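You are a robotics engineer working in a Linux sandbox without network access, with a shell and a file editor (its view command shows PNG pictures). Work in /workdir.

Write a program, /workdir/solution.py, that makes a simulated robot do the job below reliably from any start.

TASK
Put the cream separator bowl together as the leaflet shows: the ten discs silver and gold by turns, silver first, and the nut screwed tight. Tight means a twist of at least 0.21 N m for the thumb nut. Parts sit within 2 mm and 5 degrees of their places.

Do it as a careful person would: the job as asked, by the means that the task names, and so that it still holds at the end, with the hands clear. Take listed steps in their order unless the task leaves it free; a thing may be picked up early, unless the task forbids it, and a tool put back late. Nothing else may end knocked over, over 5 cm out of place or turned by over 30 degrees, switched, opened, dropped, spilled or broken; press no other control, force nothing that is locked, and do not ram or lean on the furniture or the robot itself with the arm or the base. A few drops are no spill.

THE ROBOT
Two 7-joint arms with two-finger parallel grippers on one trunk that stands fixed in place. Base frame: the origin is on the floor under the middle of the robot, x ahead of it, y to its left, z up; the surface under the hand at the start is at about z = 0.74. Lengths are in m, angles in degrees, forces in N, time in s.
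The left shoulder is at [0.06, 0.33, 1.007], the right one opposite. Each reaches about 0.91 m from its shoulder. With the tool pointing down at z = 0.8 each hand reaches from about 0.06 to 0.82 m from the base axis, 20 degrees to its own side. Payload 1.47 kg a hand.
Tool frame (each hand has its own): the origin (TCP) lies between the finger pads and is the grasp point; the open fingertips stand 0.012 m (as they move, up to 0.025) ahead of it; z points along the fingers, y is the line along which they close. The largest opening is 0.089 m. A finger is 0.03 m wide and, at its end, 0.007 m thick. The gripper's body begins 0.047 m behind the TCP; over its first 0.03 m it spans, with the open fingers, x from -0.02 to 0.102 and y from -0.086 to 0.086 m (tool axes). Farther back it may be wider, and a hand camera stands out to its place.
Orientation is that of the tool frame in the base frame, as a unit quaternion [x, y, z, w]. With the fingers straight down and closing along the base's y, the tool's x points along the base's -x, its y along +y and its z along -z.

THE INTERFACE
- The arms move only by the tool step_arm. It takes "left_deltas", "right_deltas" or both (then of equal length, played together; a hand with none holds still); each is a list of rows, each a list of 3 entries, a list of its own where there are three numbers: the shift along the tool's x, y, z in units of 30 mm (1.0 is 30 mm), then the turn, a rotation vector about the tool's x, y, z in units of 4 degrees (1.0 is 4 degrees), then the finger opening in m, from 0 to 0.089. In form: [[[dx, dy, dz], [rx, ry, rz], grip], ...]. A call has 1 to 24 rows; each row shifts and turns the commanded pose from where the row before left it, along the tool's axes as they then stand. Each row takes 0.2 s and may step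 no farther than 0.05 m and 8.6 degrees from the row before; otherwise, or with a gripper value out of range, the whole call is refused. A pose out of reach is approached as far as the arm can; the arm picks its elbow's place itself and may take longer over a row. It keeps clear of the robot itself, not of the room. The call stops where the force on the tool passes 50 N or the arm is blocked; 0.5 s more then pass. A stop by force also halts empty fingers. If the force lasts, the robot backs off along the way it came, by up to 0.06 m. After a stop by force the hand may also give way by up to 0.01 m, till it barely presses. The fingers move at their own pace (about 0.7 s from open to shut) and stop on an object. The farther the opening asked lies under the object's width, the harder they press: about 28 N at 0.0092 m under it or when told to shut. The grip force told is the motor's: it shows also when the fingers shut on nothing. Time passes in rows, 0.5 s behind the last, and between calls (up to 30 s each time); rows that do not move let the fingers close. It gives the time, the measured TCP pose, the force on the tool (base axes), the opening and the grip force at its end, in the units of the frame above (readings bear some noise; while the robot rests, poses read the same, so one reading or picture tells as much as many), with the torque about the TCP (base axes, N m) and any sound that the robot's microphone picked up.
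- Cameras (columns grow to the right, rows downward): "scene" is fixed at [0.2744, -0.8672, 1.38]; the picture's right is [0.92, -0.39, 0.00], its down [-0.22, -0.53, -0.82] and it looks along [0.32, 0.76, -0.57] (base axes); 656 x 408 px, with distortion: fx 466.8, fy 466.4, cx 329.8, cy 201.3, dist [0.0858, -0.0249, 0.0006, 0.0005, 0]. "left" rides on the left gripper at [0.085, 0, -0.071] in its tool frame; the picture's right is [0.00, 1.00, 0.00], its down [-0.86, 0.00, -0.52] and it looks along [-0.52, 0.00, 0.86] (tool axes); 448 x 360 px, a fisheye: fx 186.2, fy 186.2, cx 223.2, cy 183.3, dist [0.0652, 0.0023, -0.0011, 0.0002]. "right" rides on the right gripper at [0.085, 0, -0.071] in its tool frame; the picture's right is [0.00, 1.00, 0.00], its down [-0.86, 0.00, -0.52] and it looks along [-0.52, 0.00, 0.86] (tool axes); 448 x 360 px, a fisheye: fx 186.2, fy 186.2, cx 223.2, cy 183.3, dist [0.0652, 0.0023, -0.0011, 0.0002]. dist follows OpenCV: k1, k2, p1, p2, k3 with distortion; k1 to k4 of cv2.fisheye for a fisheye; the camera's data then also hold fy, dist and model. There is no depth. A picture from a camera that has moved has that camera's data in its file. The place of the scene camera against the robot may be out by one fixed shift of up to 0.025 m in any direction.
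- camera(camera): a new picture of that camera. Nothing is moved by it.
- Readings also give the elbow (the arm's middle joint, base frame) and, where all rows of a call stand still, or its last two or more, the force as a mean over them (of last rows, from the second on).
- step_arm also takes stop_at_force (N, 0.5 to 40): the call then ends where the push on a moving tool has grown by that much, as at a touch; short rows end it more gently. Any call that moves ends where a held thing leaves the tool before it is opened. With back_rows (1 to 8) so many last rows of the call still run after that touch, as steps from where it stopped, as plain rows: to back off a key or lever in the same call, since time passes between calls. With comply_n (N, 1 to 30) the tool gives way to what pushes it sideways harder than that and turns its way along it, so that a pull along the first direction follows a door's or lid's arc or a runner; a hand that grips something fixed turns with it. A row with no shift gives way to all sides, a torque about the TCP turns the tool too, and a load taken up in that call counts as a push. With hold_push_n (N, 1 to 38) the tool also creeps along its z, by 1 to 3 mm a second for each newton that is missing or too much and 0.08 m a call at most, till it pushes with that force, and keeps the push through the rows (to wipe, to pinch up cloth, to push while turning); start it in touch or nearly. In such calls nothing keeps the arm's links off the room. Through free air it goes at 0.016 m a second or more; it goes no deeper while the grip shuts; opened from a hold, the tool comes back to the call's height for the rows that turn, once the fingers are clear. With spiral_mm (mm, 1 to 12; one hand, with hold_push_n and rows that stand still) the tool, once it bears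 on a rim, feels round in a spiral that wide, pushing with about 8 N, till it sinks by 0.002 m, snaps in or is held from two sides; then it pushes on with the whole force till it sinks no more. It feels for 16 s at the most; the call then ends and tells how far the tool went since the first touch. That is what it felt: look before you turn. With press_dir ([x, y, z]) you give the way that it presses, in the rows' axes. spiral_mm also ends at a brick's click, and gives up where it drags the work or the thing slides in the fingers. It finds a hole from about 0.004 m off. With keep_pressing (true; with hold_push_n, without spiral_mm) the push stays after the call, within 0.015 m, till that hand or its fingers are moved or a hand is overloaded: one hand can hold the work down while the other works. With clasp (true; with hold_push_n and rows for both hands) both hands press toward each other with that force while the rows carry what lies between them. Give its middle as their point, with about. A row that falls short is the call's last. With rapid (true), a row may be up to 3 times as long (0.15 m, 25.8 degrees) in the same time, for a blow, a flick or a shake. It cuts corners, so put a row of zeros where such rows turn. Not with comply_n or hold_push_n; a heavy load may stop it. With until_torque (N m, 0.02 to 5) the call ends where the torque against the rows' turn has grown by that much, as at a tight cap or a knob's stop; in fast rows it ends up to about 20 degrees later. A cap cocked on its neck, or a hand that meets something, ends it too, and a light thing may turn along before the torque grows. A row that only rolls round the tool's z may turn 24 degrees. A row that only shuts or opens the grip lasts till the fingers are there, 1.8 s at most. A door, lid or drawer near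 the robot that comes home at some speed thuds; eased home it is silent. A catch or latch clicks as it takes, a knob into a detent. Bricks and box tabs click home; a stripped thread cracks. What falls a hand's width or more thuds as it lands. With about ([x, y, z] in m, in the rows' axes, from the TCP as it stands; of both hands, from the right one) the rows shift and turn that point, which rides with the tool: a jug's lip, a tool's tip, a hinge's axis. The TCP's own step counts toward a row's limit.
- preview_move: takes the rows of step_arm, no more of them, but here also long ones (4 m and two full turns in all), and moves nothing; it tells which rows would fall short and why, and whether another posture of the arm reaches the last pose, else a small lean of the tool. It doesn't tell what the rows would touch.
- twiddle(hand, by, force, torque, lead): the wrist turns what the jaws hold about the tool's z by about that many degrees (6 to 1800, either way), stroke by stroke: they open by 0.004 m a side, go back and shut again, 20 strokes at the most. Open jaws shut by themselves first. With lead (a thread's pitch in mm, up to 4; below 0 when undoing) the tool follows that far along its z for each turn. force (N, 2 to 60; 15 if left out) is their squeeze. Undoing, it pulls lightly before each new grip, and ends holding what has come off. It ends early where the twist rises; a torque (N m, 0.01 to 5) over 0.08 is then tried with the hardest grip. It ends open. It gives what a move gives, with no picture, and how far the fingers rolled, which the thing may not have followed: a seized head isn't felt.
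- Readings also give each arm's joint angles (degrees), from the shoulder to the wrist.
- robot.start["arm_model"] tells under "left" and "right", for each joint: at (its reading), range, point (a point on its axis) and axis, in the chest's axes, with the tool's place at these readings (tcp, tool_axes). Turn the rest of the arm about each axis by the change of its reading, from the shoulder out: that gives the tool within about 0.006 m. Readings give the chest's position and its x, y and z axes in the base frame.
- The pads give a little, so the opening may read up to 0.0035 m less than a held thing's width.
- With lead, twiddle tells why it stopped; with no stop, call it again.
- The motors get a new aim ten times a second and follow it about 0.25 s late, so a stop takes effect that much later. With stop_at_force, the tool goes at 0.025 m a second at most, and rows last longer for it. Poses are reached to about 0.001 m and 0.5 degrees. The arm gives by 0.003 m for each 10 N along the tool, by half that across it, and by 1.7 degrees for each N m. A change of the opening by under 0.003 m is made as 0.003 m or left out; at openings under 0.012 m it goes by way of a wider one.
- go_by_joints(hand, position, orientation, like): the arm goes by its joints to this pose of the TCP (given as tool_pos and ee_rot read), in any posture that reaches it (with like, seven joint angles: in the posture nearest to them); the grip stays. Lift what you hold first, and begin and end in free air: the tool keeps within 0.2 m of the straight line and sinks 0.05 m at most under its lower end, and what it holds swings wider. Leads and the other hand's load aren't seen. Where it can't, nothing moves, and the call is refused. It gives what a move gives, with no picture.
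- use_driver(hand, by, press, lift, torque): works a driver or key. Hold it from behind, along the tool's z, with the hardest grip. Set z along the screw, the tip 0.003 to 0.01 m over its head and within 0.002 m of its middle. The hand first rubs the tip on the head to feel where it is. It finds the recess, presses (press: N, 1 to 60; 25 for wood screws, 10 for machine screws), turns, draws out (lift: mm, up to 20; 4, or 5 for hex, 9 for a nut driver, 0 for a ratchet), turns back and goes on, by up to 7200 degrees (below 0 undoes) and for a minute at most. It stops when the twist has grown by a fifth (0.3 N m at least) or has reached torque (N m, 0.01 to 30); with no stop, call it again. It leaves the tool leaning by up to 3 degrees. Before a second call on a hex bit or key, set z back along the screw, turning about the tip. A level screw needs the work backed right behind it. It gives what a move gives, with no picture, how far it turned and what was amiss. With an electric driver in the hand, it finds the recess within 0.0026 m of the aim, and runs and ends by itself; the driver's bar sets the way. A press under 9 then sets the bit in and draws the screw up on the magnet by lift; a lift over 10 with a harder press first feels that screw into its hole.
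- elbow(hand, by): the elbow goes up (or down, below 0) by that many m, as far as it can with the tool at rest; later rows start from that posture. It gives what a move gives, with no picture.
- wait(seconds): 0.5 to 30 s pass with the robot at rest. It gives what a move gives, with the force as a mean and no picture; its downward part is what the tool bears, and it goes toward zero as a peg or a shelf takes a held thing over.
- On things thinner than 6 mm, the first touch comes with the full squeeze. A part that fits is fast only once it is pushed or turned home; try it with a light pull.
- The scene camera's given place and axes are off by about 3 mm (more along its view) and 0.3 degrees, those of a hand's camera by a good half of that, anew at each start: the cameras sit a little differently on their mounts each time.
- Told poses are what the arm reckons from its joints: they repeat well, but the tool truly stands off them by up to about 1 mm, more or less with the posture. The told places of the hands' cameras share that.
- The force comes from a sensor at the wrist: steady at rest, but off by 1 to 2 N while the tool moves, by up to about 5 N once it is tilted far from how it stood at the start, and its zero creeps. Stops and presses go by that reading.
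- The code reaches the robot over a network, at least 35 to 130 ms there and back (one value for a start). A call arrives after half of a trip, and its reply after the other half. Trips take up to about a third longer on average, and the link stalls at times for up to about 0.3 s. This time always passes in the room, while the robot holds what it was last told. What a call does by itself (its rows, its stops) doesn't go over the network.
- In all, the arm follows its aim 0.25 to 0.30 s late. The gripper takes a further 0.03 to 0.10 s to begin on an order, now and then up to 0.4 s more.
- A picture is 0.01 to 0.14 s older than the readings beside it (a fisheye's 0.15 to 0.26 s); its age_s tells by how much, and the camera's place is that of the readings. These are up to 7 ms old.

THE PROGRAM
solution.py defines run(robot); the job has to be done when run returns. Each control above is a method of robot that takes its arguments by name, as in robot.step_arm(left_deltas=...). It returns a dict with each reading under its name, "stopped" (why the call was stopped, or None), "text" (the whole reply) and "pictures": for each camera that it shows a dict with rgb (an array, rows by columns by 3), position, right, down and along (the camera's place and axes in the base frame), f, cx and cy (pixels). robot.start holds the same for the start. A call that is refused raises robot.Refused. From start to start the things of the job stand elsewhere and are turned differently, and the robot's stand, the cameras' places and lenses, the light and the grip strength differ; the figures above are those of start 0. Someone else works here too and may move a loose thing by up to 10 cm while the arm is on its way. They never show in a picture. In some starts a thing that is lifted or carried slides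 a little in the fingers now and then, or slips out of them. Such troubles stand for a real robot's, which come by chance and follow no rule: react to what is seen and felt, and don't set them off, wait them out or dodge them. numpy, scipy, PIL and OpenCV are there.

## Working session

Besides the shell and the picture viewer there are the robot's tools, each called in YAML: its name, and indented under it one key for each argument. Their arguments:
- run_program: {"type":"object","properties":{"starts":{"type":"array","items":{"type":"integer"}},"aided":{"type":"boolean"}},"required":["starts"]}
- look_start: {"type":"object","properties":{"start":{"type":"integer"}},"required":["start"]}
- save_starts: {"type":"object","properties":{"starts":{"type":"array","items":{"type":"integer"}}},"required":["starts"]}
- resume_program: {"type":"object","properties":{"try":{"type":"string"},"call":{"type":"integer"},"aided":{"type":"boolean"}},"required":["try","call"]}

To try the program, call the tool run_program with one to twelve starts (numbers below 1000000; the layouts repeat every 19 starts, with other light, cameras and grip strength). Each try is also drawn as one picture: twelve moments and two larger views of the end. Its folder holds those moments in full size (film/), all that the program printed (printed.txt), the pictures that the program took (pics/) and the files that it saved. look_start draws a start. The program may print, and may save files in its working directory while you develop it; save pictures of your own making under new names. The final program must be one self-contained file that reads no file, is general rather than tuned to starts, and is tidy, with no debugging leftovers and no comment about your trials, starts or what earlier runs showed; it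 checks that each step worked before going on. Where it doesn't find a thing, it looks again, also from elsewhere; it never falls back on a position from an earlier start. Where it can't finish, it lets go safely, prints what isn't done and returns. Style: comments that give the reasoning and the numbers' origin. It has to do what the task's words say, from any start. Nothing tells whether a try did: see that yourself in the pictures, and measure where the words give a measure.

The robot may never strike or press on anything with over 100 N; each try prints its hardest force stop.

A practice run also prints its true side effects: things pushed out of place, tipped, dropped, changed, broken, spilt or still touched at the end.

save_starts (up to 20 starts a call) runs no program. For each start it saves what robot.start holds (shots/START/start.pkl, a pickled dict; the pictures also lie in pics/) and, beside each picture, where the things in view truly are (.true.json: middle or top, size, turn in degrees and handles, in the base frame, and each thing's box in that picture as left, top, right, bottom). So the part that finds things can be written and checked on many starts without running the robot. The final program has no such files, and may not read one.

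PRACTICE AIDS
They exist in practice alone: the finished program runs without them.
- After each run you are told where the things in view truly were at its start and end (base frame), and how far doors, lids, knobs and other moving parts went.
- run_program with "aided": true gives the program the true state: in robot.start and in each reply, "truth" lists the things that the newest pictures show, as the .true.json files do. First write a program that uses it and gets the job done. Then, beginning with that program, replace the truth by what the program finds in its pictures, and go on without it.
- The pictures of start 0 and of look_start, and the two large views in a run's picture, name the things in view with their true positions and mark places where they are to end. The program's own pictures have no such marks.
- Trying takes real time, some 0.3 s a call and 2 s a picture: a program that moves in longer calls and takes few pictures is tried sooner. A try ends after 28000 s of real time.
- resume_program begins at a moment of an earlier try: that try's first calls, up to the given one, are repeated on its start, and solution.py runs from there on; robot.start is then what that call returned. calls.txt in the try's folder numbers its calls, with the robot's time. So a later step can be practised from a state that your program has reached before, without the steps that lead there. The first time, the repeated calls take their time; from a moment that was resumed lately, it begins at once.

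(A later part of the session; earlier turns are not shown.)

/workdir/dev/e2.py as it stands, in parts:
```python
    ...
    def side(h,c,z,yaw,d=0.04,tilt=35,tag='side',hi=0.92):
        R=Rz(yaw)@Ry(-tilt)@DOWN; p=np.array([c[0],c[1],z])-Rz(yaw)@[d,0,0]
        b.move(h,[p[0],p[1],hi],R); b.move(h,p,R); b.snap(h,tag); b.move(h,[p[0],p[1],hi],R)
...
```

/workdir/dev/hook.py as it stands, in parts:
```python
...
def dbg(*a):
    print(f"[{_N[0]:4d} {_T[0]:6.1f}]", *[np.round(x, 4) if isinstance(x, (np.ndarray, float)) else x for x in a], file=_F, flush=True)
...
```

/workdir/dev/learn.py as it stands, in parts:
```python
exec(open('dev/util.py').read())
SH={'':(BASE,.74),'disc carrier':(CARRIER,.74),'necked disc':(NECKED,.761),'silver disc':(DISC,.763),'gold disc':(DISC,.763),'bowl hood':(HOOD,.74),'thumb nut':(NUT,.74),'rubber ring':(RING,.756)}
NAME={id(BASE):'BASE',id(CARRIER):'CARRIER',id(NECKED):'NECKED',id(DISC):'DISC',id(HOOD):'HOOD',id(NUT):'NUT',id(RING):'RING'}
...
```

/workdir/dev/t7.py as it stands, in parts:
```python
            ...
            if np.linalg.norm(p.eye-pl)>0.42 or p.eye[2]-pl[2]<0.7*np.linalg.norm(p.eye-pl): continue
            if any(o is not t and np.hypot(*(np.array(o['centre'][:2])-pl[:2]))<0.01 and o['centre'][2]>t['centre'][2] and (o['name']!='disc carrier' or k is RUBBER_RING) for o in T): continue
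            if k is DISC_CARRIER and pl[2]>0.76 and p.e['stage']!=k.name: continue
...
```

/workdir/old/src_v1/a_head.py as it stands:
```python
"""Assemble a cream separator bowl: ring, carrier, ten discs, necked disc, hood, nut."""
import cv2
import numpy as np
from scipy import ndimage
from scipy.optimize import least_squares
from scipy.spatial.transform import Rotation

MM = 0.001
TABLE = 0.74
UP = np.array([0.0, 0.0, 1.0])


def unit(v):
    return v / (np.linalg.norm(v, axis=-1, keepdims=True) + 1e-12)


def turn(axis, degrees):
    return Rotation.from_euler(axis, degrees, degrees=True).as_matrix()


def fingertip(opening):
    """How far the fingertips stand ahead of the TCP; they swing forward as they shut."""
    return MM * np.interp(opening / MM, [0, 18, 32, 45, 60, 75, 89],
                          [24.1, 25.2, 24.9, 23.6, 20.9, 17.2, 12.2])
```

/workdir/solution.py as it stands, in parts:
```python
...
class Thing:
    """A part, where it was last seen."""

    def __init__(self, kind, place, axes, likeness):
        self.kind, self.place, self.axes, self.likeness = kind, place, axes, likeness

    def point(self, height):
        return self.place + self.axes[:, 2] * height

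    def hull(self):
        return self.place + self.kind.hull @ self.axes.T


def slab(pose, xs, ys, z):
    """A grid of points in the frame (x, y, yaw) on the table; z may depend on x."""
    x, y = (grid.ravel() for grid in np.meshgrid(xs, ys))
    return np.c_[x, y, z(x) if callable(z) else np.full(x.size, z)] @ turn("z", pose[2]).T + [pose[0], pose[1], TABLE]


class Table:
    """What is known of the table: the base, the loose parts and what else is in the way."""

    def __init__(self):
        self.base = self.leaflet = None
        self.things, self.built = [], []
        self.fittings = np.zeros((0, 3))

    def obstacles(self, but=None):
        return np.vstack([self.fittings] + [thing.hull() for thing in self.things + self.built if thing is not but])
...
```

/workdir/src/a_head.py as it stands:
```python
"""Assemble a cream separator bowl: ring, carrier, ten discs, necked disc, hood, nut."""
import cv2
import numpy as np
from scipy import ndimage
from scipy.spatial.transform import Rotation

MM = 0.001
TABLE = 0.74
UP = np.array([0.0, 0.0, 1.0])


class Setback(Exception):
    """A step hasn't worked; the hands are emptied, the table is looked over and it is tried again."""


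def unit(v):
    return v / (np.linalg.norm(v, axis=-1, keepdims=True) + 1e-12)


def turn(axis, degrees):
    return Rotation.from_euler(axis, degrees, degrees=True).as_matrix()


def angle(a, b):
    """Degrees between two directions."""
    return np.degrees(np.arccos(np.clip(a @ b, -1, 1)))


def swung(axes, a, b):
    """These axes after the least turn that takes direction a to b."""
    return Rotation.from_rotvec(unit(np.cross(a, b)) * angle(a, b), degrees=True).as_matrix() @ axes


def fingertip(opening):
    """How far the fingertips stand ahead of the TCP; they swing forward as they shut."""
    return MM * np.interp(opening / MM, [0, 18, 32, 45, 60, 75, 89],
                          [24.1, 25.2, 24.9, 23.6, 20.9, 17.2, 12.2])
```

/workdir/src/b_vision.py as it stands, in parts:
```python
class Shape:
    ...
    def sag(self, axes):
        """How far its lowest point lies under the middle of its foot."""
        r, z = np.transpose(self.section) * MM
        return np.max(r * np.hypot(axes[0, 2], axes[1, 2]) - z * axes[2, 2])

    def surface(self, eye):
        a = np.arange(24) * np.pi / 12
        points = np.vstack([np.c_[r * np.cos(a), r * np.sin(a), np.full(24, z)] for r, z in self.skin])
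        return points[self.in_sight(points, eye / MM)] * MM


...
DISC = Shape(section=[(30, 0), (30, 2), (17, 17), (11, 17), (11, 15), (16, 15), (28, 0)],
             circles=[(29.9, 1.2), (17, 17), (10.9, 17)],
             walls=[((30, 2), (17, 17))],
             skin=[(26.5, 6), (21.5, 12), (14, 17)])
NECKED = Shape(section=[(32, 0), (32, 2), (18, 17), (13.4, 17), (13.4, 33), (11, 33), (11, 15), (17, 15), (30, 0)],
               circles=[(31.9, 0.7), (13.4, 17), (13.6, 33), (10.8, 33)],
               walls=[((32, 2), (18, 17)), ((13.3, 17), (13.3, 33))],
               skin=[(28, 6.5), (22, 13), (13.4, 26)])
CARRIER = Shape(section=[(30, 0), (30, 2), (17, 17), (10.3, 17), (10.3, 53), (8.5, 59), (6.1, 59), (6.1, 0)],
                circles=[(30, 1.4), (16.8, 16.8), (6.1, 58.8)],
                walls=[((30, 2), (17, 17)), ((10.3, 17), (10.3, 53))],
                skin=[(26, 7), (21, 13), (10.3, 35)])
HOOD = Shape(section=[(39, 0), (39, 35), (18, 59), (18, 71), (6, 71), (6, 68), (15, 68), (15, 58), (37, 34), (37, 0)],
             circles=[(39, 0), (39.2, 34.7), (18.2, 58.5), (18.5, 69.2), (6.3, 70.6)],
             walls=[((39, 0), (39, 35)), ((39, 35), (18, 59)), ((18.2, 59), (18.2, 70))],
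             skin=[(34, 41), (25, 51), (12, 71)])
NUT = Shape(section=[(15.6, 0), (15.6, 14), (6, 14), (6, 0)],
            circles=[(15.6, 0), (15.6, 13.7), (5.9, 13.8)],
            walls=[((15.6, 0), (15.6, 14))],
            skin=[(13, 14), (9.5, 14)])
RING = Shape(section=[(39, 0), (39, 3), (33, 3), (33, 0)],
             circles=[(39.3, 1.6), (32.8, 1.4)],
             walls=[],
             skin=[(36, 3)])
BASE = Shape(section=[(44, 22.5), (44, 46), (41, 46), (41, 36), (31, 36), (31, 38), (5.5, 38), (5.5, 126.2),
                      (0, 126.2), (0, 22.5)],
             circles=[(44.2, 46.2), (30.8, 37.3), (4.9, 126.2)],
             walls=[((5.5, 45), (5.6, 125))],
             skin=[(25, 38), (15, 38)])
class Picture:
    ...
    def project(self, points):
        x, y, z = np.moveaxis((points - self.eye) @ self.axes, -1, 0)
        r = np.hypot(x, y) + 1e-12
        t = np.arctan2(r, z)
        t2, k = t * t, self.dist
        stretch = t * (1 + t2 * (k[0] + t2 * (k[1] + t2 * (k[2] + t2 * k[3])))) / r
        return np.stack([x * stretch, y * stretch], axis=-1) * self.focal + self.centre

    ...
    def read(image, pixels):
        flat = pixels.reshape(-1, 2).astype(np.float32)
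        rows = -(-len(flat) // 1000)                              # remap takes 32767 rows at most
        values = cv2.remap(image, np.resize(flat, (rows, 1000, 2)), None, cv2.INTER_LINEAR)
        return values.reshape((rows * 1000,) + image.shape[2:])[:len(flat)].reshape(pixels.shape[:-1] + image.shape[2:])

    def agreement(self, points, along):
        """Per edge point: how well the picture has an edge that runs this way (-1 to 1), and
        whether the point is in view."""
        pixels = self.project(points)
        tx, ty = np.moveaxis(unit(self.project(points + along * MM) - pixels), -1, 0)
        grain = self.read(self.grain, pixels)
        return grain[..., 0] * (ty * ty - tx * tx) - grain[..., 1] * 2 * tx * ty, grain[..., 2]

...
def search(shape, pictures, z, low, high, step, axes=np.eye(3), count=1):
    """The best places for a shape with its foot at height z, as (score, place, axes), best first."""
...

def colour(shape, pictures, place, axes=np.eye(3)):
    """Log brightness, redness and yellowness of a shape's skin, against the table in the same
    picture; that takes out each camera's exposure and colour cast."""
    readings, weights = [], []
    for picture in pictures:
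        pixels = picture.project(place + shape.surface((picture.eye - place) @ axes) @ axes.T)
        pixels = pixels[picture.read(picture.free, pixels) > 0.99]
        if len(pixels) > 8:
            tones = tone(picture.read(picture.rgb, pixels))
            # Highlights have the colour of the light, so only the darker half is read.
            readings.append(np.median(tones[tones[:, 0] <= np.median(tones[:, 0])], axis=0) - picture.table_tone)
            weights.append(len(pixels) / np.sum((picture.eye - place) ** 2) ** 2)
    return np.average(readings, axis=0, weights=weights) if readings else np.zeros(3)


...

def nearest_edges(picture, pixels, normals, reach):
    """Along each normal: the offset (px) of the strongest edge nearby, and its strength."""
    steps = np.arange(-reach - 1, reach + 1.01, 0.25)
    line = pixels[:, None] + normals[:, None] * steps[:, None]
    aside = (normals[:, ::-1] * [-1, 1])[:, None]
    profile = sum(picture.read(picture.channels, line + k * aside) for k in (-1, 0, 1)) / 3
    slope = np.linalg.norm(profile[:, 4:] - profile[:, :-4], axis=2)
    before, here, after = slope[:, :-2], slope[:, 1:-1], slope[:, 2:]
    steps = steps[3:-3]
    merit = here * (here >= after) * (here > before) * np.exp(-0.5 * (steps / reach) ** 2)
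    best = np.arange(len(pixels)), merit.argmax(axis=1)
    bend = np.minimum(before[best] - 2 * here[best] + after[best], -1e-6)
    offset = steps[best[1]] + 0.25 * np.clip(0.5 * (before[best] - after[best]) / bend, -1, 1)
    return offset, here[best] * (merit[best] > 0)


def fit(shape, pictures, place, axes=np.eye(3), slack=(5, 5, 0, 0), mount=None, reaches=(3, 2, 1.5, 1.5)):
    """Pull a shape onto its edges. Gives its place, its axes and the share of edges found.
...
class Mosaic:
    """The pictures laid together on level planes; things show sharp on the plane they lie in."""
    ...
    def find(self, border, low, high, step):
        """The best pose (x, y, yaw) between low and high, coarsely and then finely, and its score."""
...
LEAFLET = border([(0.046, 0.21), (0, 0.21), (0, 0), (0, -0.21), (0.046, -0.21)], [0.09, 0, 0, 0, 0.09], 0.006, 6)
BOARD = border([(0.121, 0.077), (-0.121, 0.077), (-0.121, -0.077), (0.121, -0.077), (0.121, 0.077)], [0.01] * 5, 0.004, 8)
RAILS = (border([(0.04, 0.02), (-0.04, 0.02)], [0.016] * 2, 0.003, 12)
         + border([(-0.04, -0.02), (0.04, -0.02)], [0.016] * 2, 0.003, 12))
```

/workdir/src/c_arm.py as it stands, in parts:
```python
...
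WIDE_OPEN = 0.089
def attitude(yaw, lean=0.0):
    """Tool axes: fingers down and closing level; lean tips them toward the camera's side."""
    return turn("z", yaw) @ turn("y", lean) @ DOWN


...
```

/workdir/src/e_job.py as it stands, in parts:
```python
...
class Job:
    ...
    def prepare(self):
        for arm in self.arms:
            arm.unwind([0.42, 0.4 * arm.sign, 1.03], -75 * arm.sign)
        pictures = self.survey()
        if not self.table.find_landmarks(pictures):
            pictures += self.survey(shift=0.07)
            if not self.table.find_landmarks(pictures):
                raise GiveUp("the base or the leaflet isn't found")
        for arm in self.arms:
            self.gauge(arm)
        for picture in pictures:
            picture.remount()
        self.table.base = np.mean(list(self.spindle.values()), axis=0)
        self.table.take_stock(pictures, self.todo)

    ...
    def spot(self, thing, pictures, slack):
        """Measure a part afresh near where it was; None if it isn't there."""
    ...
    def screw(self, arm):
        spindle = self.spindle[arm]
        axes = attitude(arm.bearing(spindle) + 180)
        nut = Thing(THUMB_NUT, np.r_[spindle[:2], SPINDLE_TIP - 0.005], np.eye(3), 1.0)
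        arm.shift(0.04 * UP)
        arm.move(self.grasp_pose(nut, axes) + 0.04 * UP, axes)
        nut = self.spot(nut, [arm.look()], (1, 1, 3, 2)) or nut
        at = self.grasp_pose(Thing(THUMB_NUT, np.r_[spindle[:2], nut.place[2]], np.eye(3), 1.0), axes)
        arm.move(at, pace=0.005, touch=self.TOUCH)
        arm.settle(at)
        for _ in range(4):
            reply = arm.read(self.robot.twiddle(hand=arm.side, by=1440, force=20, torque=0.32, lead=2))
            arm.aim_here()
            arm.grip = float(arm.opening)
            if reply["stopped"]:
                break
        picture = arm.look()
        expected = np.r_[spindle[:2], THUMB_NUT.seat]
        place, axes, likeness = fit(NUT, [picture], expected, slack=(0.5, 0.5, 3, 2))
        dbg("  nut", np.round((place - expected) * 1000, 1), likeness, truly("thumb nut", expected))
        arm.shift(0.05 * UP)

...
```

```bash
cd /workdir && cat > src/d_table.py <<'E'
class Grip:
    """A way to hold a part; all sizes are given in mm.

    The pads span width at a height above the part's foot and reach past it; where the fingertips
    would meet the table they may stay higher by spare. aside moves the part off the pads' middle.
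    leans are the angles that tool and part may make; under takes the part from its open side.
    """

    def __init__(self, width, height, past, spare, leans, aside=(0, 0), gap=16, under=False):
        self.width, self.height, self.spare = width * MM, height * MM, spare * MM
        self.pad = np.r_[np.array(aside) * MM, fingertip(self.width) - past * MM]
        self.wide = min(self.width + gap * MM, WIDE_OPEN)
        self.leans, self.under = leans, under

    def axes(self, thing, yaw, lean):
        return thing.axes @ (turn("x", 180) @ attitude(yaw, -lean) if self.under else attitude(yaw, lean))

    def place(self, thing, axes, floor):
        """The TCP's place, and how far the lowest corner of the shut fingers is then over the floor."""
        at = thing.point(self.height) - axes @ self.pad
        room = at[2] + fingertip(self.width) * axes[2, 2] - np.abs(axes[2, :2]) @ [0.015, self.width / 2 + 0.007] - floor
        lift = np.clip(MM - room, 0, self.spare)
        return at + lift * UP, room + lift


class Kind:
    """A kind of part; heights are given in mm.

    rests: the heights over the table at which it is laid out. tilts: how it can lie on a level top.
    hole: the height over its foot at which the spindle has to find its way in. seat: its foot's
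    height over the table when it is in place.
    """

    def __init__(self, name, shape, hue, rests, tilts, grips, hole, seat):
        self.name, self.shape, self.hue, self.tilts, self.grips = name, shape, hue, tilts, grips
        self.rests = [TABLE + z * MM for z in rests]
        self.hole, self.seat = hole * MM, TABLE + seat * MM
        self.hull = shape.hull()


ANY_LEAN = range(-16, 57, 8)
RIM = Grip(60, 1, past=7, spare=5.3, leans=ANY_LEAN)
RIM_FROM_UNDER = Grip(60, 1, past=7, spare=4, leans=ANY_LEAN, under=True)
# The ring goes oval in a grip across it, so its wall is pinched, with one corner of the leaning
# fingers: their whole width would straighten it, and wouldn't fit into the bowl.
PINCHES = [Grip(6, 1.5, past=2.3, spare=2.8, leans=(35, 40, 45), aside=(-10.7, y), gap=10) for y in (-36, 36)]

RUBBER_RING = Kind("rubber ring", RING, "red", (16, 0), (0,), PINCHES, hole=0, seat=36)
DISC_CARRIER = Kind("disc carrier", CARRIER, "grey", (0,), (0, 110),
                    [Grip(20.6, 44, past=9, spare=5, leans=ANY_LEAN), RIM_FROM_UNDER], hole=17, seat=38)
SILVER_DISC = Kind("silver disc", DISC, "grey", (23, 0), (0, 180), [RIM, RIM_FROM_UNDER], hole=15, seat=41)
GOLD_DISC = Kind("gold disc", DISC, "gold", (23, 0), (0, 180), [RIM, RIM_FROM_UNDER], hole=15, seat=41)
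# Leaning farther, a finger's corner would come down on the shoulder under the neck of these two.
NECKED_DISC = Kind("necked disc", NECKED, "red", (21, 0), (0, 119, 180),
                   [Grip(26.8, 27, past=7, spare=3, leans=range(-16, 17, 8)),
                    Grip(64, 1, past=7, spare=4, leans=ANY_LEAN, under=True)], hole=15, seat=68)
BOWL_HOOD = Kind("bowl hood", HOOD, "grey", (0,), (0, 90, 121, 180),
                 [Grip(36.6, 66, past=5, spare=0, leans=range(-16, 25, 8)),
                  Grip(78, 10, past=8, spare=4, leans=ANY_LEAN, under=True)], hole=68, seat=39)
THUMB_NUT = Kind("thumb nut", NUT, "gold", (0,), (0, 90), [Grip(31.2, 9, past=5.5, spare=3.8, leans=ANY_LEAN)],
                 hole=0, seat=110)
LEAFLET_ORDER = [RUBBER_RING, DISC_CARRIER] + [SILVER_DISC, GOLD_DISC] * 5 + [NECKED_DISC, BOWL_HOOD, THUMB_NUT]
DISC_PITCH = 3 * MM
BOWL_RIM = TABLE + 46 * MM
SPINDLE_TIP = TABLE + BASE.height


class Thing:
    """A part, where it was last seen."""

    def __init__(self, kind, place, axes=np.eye(3), likeness=1.0):
        self.kind, self.place, self.axes, self.likeness = kind, place, axes, likeness
        self.yaws = range(0, 360, 15)                             # from where it may be taken
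        self.stray = False

    def point(self, height):
        return self.place + self.axes[:, 2] * height

    def middle(self):
        return self.point(self.kind.shape.height / 2)

    def lowest(self):
        return self.place[2] - self.kind.shape.sag(self.axes)

    def hull(self):
        return self.place + self.kind.hull @ self.axes.T

    def has_its_hue(self, pictures):
        """Against the table, gold reads about 0.7 yellower and red 0.5 to 0.8 redder; steel reads 0.1
        less of both, or up to 0.3 more where it mirrors wood or gold."""
        _, red, yellow = colour(self.kind.shape, pictures, self.place, self.axes)
        return self.kind.hue == ("red" if red > max(0.33, yellow) else "gold" if yellow > 0.42 else "grey")

    def fitted(self, pictures, slack, **options):
        """The same part, pulled onto its edges in the four nearest pictures."""
        near = sorted(pictures, key=lambda picture: np.linalg.norm(picture.eye - self.place))[:4]
        thing = copy.copy(self)
        thing.place, thing.axes, thing.likeness = fit(self.kind.shape, near, self.place, self.axes, slack, **options)
        return thing

    def shows(self, pictures):
        """A part's outline matches by 0.6 to 0.9, wood grain and clutter by about half that."""
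        return self.likeness > 0.42 and self.has_its_hue(pictures)


def lies(tilts, floors):
    """Ways to lie, as (axes, height of the lowest point), with axes about 20 degrees apart."""
    return [(turn("z", bearing) @ turn("y", tilt), floor) for tilt in tilts for floor in floors
            for bearing in np.linspace(0, 360, 1 + int(17.5 * np.sin(np.radians(tilt))), endpoint=False)]


def sightings(kind, pictures, ways, low, high, step, slack):
    """Parts of a kind that lie in one of these ways with their middle between low and high, best first."""
    seeds, shape = [], kind.shape
    for axes, floor in ways:
        half = axes[:2, 2] * shape.height / 2
        seeds += search(shape, pictures, floor + shape.sag(axes), low - half, high - half, step, axes, count=20)
    things, tried = [], np.zeros((0, 3))
    for score, place, axes in sorted(seeds, key=lambda seed: -seed[0])[:400]:
        thing = Thing(kind, place, axes)
        rivals = np.sum(np.linalg.norm(tried - thing.middle(), axis=1) < 0.03)
        if score > 0.22 and rivals < 12 and len(tried) < 60 and thing.has_its_hue(pictures):
            tried = np.vstack([tried, thing.middle()])
            things.append(thing.fitted(pictures, slack))
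    return sorted((thing for thing in things if thing.shows(pictures)), key=lambda thing: -thing.likeness)


def apart(things, gap):
    """Those of the things that aren't within gap of an earlier one."""
    kept = []
    for thing in things:
        if all(np.linalg.norm(other.middle() - thing.middle()) > gap for other in kept):
            kept.append(thing)
    return kept


def slab(pose, xs, ys, z):
    """A grid of points in the frame (x, y, yaw) on the table; z may depend on x."""
    x, y = (grid.ravel() for grid in np.meshgrid(xs, ys))
    return np.c_[x, y, z(x) if callable(z) else np.full(x.size, z)] @ turn("z", pose[2]).T + [pose[0], pose[1], TABLE]


class Table:
    """What is known of the table: the base, the loose parts and what else is in the way."""
    LOW, HIGH = np.array([0.2, -0.68]), np.array([0.95, 0.62])    # the part of it that the hands can reach

    def __init__(self):
        self.base = self.leaflet = None
        self.things, self.built, self.boards = [], [], []
        self.fittings = self.ring_rest = np.zeros((0, 3))

    def obstacles(self, but=None):
        return np.vstack([self.fittings, self.ring_rest] + [thing.hull() for thing in self.things + self.built if thing is not but])

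    def platforms(self):
        """The base's block and the peg boards, as (pose, half sizes, height)."""
        return [((*self.base[:2], 0), (0.048, 0.068), 0.0225)] + [(board, (0.121, 0.077), 0.012) for board in self.boards]

    def floor(self, place):
        return TABLE + max([0] + [height for pose, half, height in self.platforms()
                                  if np.all(np.abs((place[:2] - pose[:2]) @ turn("z", pose[2])[:2, :2]) < half)])

    def bed(self, thing):
        """Set a part on what it evidently lies on: that height is known better than it is seen."""
        if abs(thing.axes[2, 2]) > np.cos(np.radians(4)):
            thing.axes = np.eye(3) if thing.axes[2, 2] > 0 else turn("x", 180)
        gaps = np.array(thing.kind.rests + [self.floor(thing.middle())]) - thing.lowest()
        if np.abs(gaps).min() < 2 * MM:
            thing.place = thing.place + min(gaps, key=abs) * UP

    def discount(self, pictures):
        for picture in pictures:
            picture.discount(BASE, self.base, np.eye(3))
            for thing in self.things + self.built:
                picture.discount(thing.kind.shape, thing.place, thing.axes)

    def missing(self, kind, wanted):
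        return wanted.count(kind) - sum(thing.kind is kind for thing in self.things)

    def find_landmarks(self, pictures):
        score, place, _ = search(BASE, pictures, TABLE, (0.3, -0.35), (0.8, 0.35), 0.004)[0]
        leaflet, sureness = Mosaic(pictures).find(LEAFLET, (0.5, -0.45, -40), (1.0, 0.45, 40), (0.008, 0.008, 2))
        dbg("landmarks", score, place, leaflet, sureness)  #D
        if score > 0.27 and sureness > 0.7:                       # true ones give 0.45 and 1, clutter half that
            self.base, self.leaflet = place, leaflet
        return self.base is not None

    def take_stock(self, pictures, wanted):
        """Find the parts as they are laid out: upright, each on its peg or rest or on the table."""
        self.discount(pictures)
        seen = [thing for kind in dict.fromkeys(wanted) for thing in sightings(
            kind, pictures, lies([0], kind.rests), self.LOW, self.HIGH, 0.005, (5, 5, 0, 0))]
        # One part can pass for another of its colour, though less well: the best match explains a spot.
        for thing in apart(sorted(seen, key=lambda thing: -thing.likeness), 0.04):
            if self.missing(thing.kind, wanted):
                self.things.append(thing)
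                dbg("  stock", thing.kind.name, thing.place, thing.likeness)  #D
        for gold in (False, True):
            pegged = [thing.place for thing in self.things if thing.place[2] > TABLE + 0.018 and (thing.kind is GOLD_DISC) == gold]
            self.boards += [np.mean(pegged, axis=0)] if pegged else []

    def check_stock(self, pictures):
        """Forget the parts that are no longer where they were."""
        again = [thing.fitted(pictures, (3, 3, 0, 0)) for thing in self.things]
        self.things = [thing for thing, now in zip(self.things, again)
                       if now.shows(pictures) and np.linalg.norm(now.place - thing.place) < 0.004]
        for now in again: dbg("  check", now.kind.name, now.place, now.likeness, now.shows(pictures))  #D

    def find_fittings(self, pictures):
        """The leaflet and the boards are loose, so they are sought within 0.11 m of where they were."""
        mosaic, roam = Mosaic(pictures), np.array([0.11, 0.11, 20])
        leaflet, sureness = mosaic.find(LEAFLET, self.leaflet - roam, self.leaflet + roam, (0.008, 0.008, 2))
        if sureness > 0.7:
            self.leaflet = leaflet
        self.boards = [mosaic.find(BOARD, (*(board - roam)[:2], 0), (*(board + roam)[:2], 180), (0.006, 0.006, 3))[0]
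                       for board in self.boards]
        dbg("  boards", *self.boards)  #D
        # The sheet rises 0.265 m over 0.136 m, and its prop comes down again 0.193 m behind its foot.
        points = [self.base + BASE.hull(), slab(self.leaflet, np.arange(0, 0.194, 0.005), np.linspace(-0.21, 0.21, 36),
                                                lambda x: np.interp(x, [0, 0.136, 0.193], [0, 0.265, 0]))]
        points += [slab(pose, np.linspace(-x, x, int(x / 0.005)), np.linspace(-y, y, int(y / 0.005)), height)
                   for pose, (x, y), height in self.platforms()]
        points += [slab(board, [-0.092, -0.08, -0.006, 0.006, 0.08, 0.092], [-0.048, -0.036, 0.036, 0.048], z)
                   for board in self.boards for z in (0.02, 0.033, 0.046)]                      # the pegs
        # The milk cans behind the work stand up to 0.26 m tall; they are known by their blue bands.
        for height, views in ((0.09, 1), (0.125, 2)):
            plane = slab((0, 0, 0), np.arange(self.base[0] + 0.15, 1.1, 0.008), np.arange(-0.8, 0.8, 0.008), height)
            blue = sum(picture.tones(plane)[:, 2] - picture.table_tone[2] < -0.5 for picture in pictures)
            points += [plane[blue >= views] + (z - height) * UP for z in np.arange(0.02, 0.27, 0.02)]
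        self.fittings = np.vstack(points)

    def find_ring_rest(self, ring, pictures):
        """On its two rails, the ring can be pinched only where it stands out beside them."""
        rest, sureness = Mosaic(pictures).find(RAILS, (*(ring.place[:2] - 0.008), 0), (*(ring.place[:2] + 0.008), 180),
                                               (0.002, 0.002, 3))
        dbg("  rest", rest, sureness)  #D
        if sureness > 0.5:
            ring.yaws = rest[2] + np.array([0, 180])
            self.ring_rest = slab(rest, np.linspace(-0.04, 0.04, 11), np.linspace(-0.015, 0.015, 5), 0.016)


E
python - <<'E'
s=open('/workdir/src/b_vision.py').read()
s=s.replace('''    def agreement(self, points, along):''','''    def tones(self, points):
        """Log brightness, redness and yellowness at these points; not a number where they are hidden."""
        pixels = self.project(points)
        r, g, b = np.log(self.read(self.rgb, pixels) + 10.0).T
        return np.where(self.read(self.free, pixels)[:, None] > 0.99, np.c_[(r + g + b) / 3, r - g, g - b], np.nan)

    def agreement(self, points, along):''')
a=s.index('def colour('); b=s.index('def nearest_edges')
s=s[:a]+'''def colour(shape, pictures, place, axes=np.eye(3)):
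    """The tones of a shape's skin against the table's, which takes out each camera's exposure and
    colour cast. Highlights have the colour of the light, so only the darker half is read."""
    readings, weights = [np.zeros(3)], [1e-6]
    for picture in sorted(pictures, key=lambda picture: np.linalg.norm(picture.eye - place))[:4]:
        tones = picture.tones(place + shape.surface((picture.eye - place) @ axes) @ axes.T)
        tones = tones[~np.isnan(tones[:, 0])]
        if len(tones) > 8:
            readings.append(np.median(tones[tones[:, 0] <= np.median(tones[:, 0])], axis=0) - picture.table_tone)
            weights.append(len(tones) / np.sum((picture.eye - place) ** 2) ** 2)
    return np.average(readings, axis=0, weights=weights)


'''+s[b:]
s=s.replace('''        rows = -(-len(flat) // 1000)                              # remap takes 32767 rows at most
''','''        rows = len(flat) // 1000 + 1                              # remap takes 32767 rows at most
''')
open('/workdir/src/b_vision.py','w').write(s)
a=open('/workdir/src/a_head.py').read().replace("import cv2\n","import copy\n\nimport cv2\n")
open('/workdir/src/a_head.py','w').write(a)
E
```

```text
(no output)
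```

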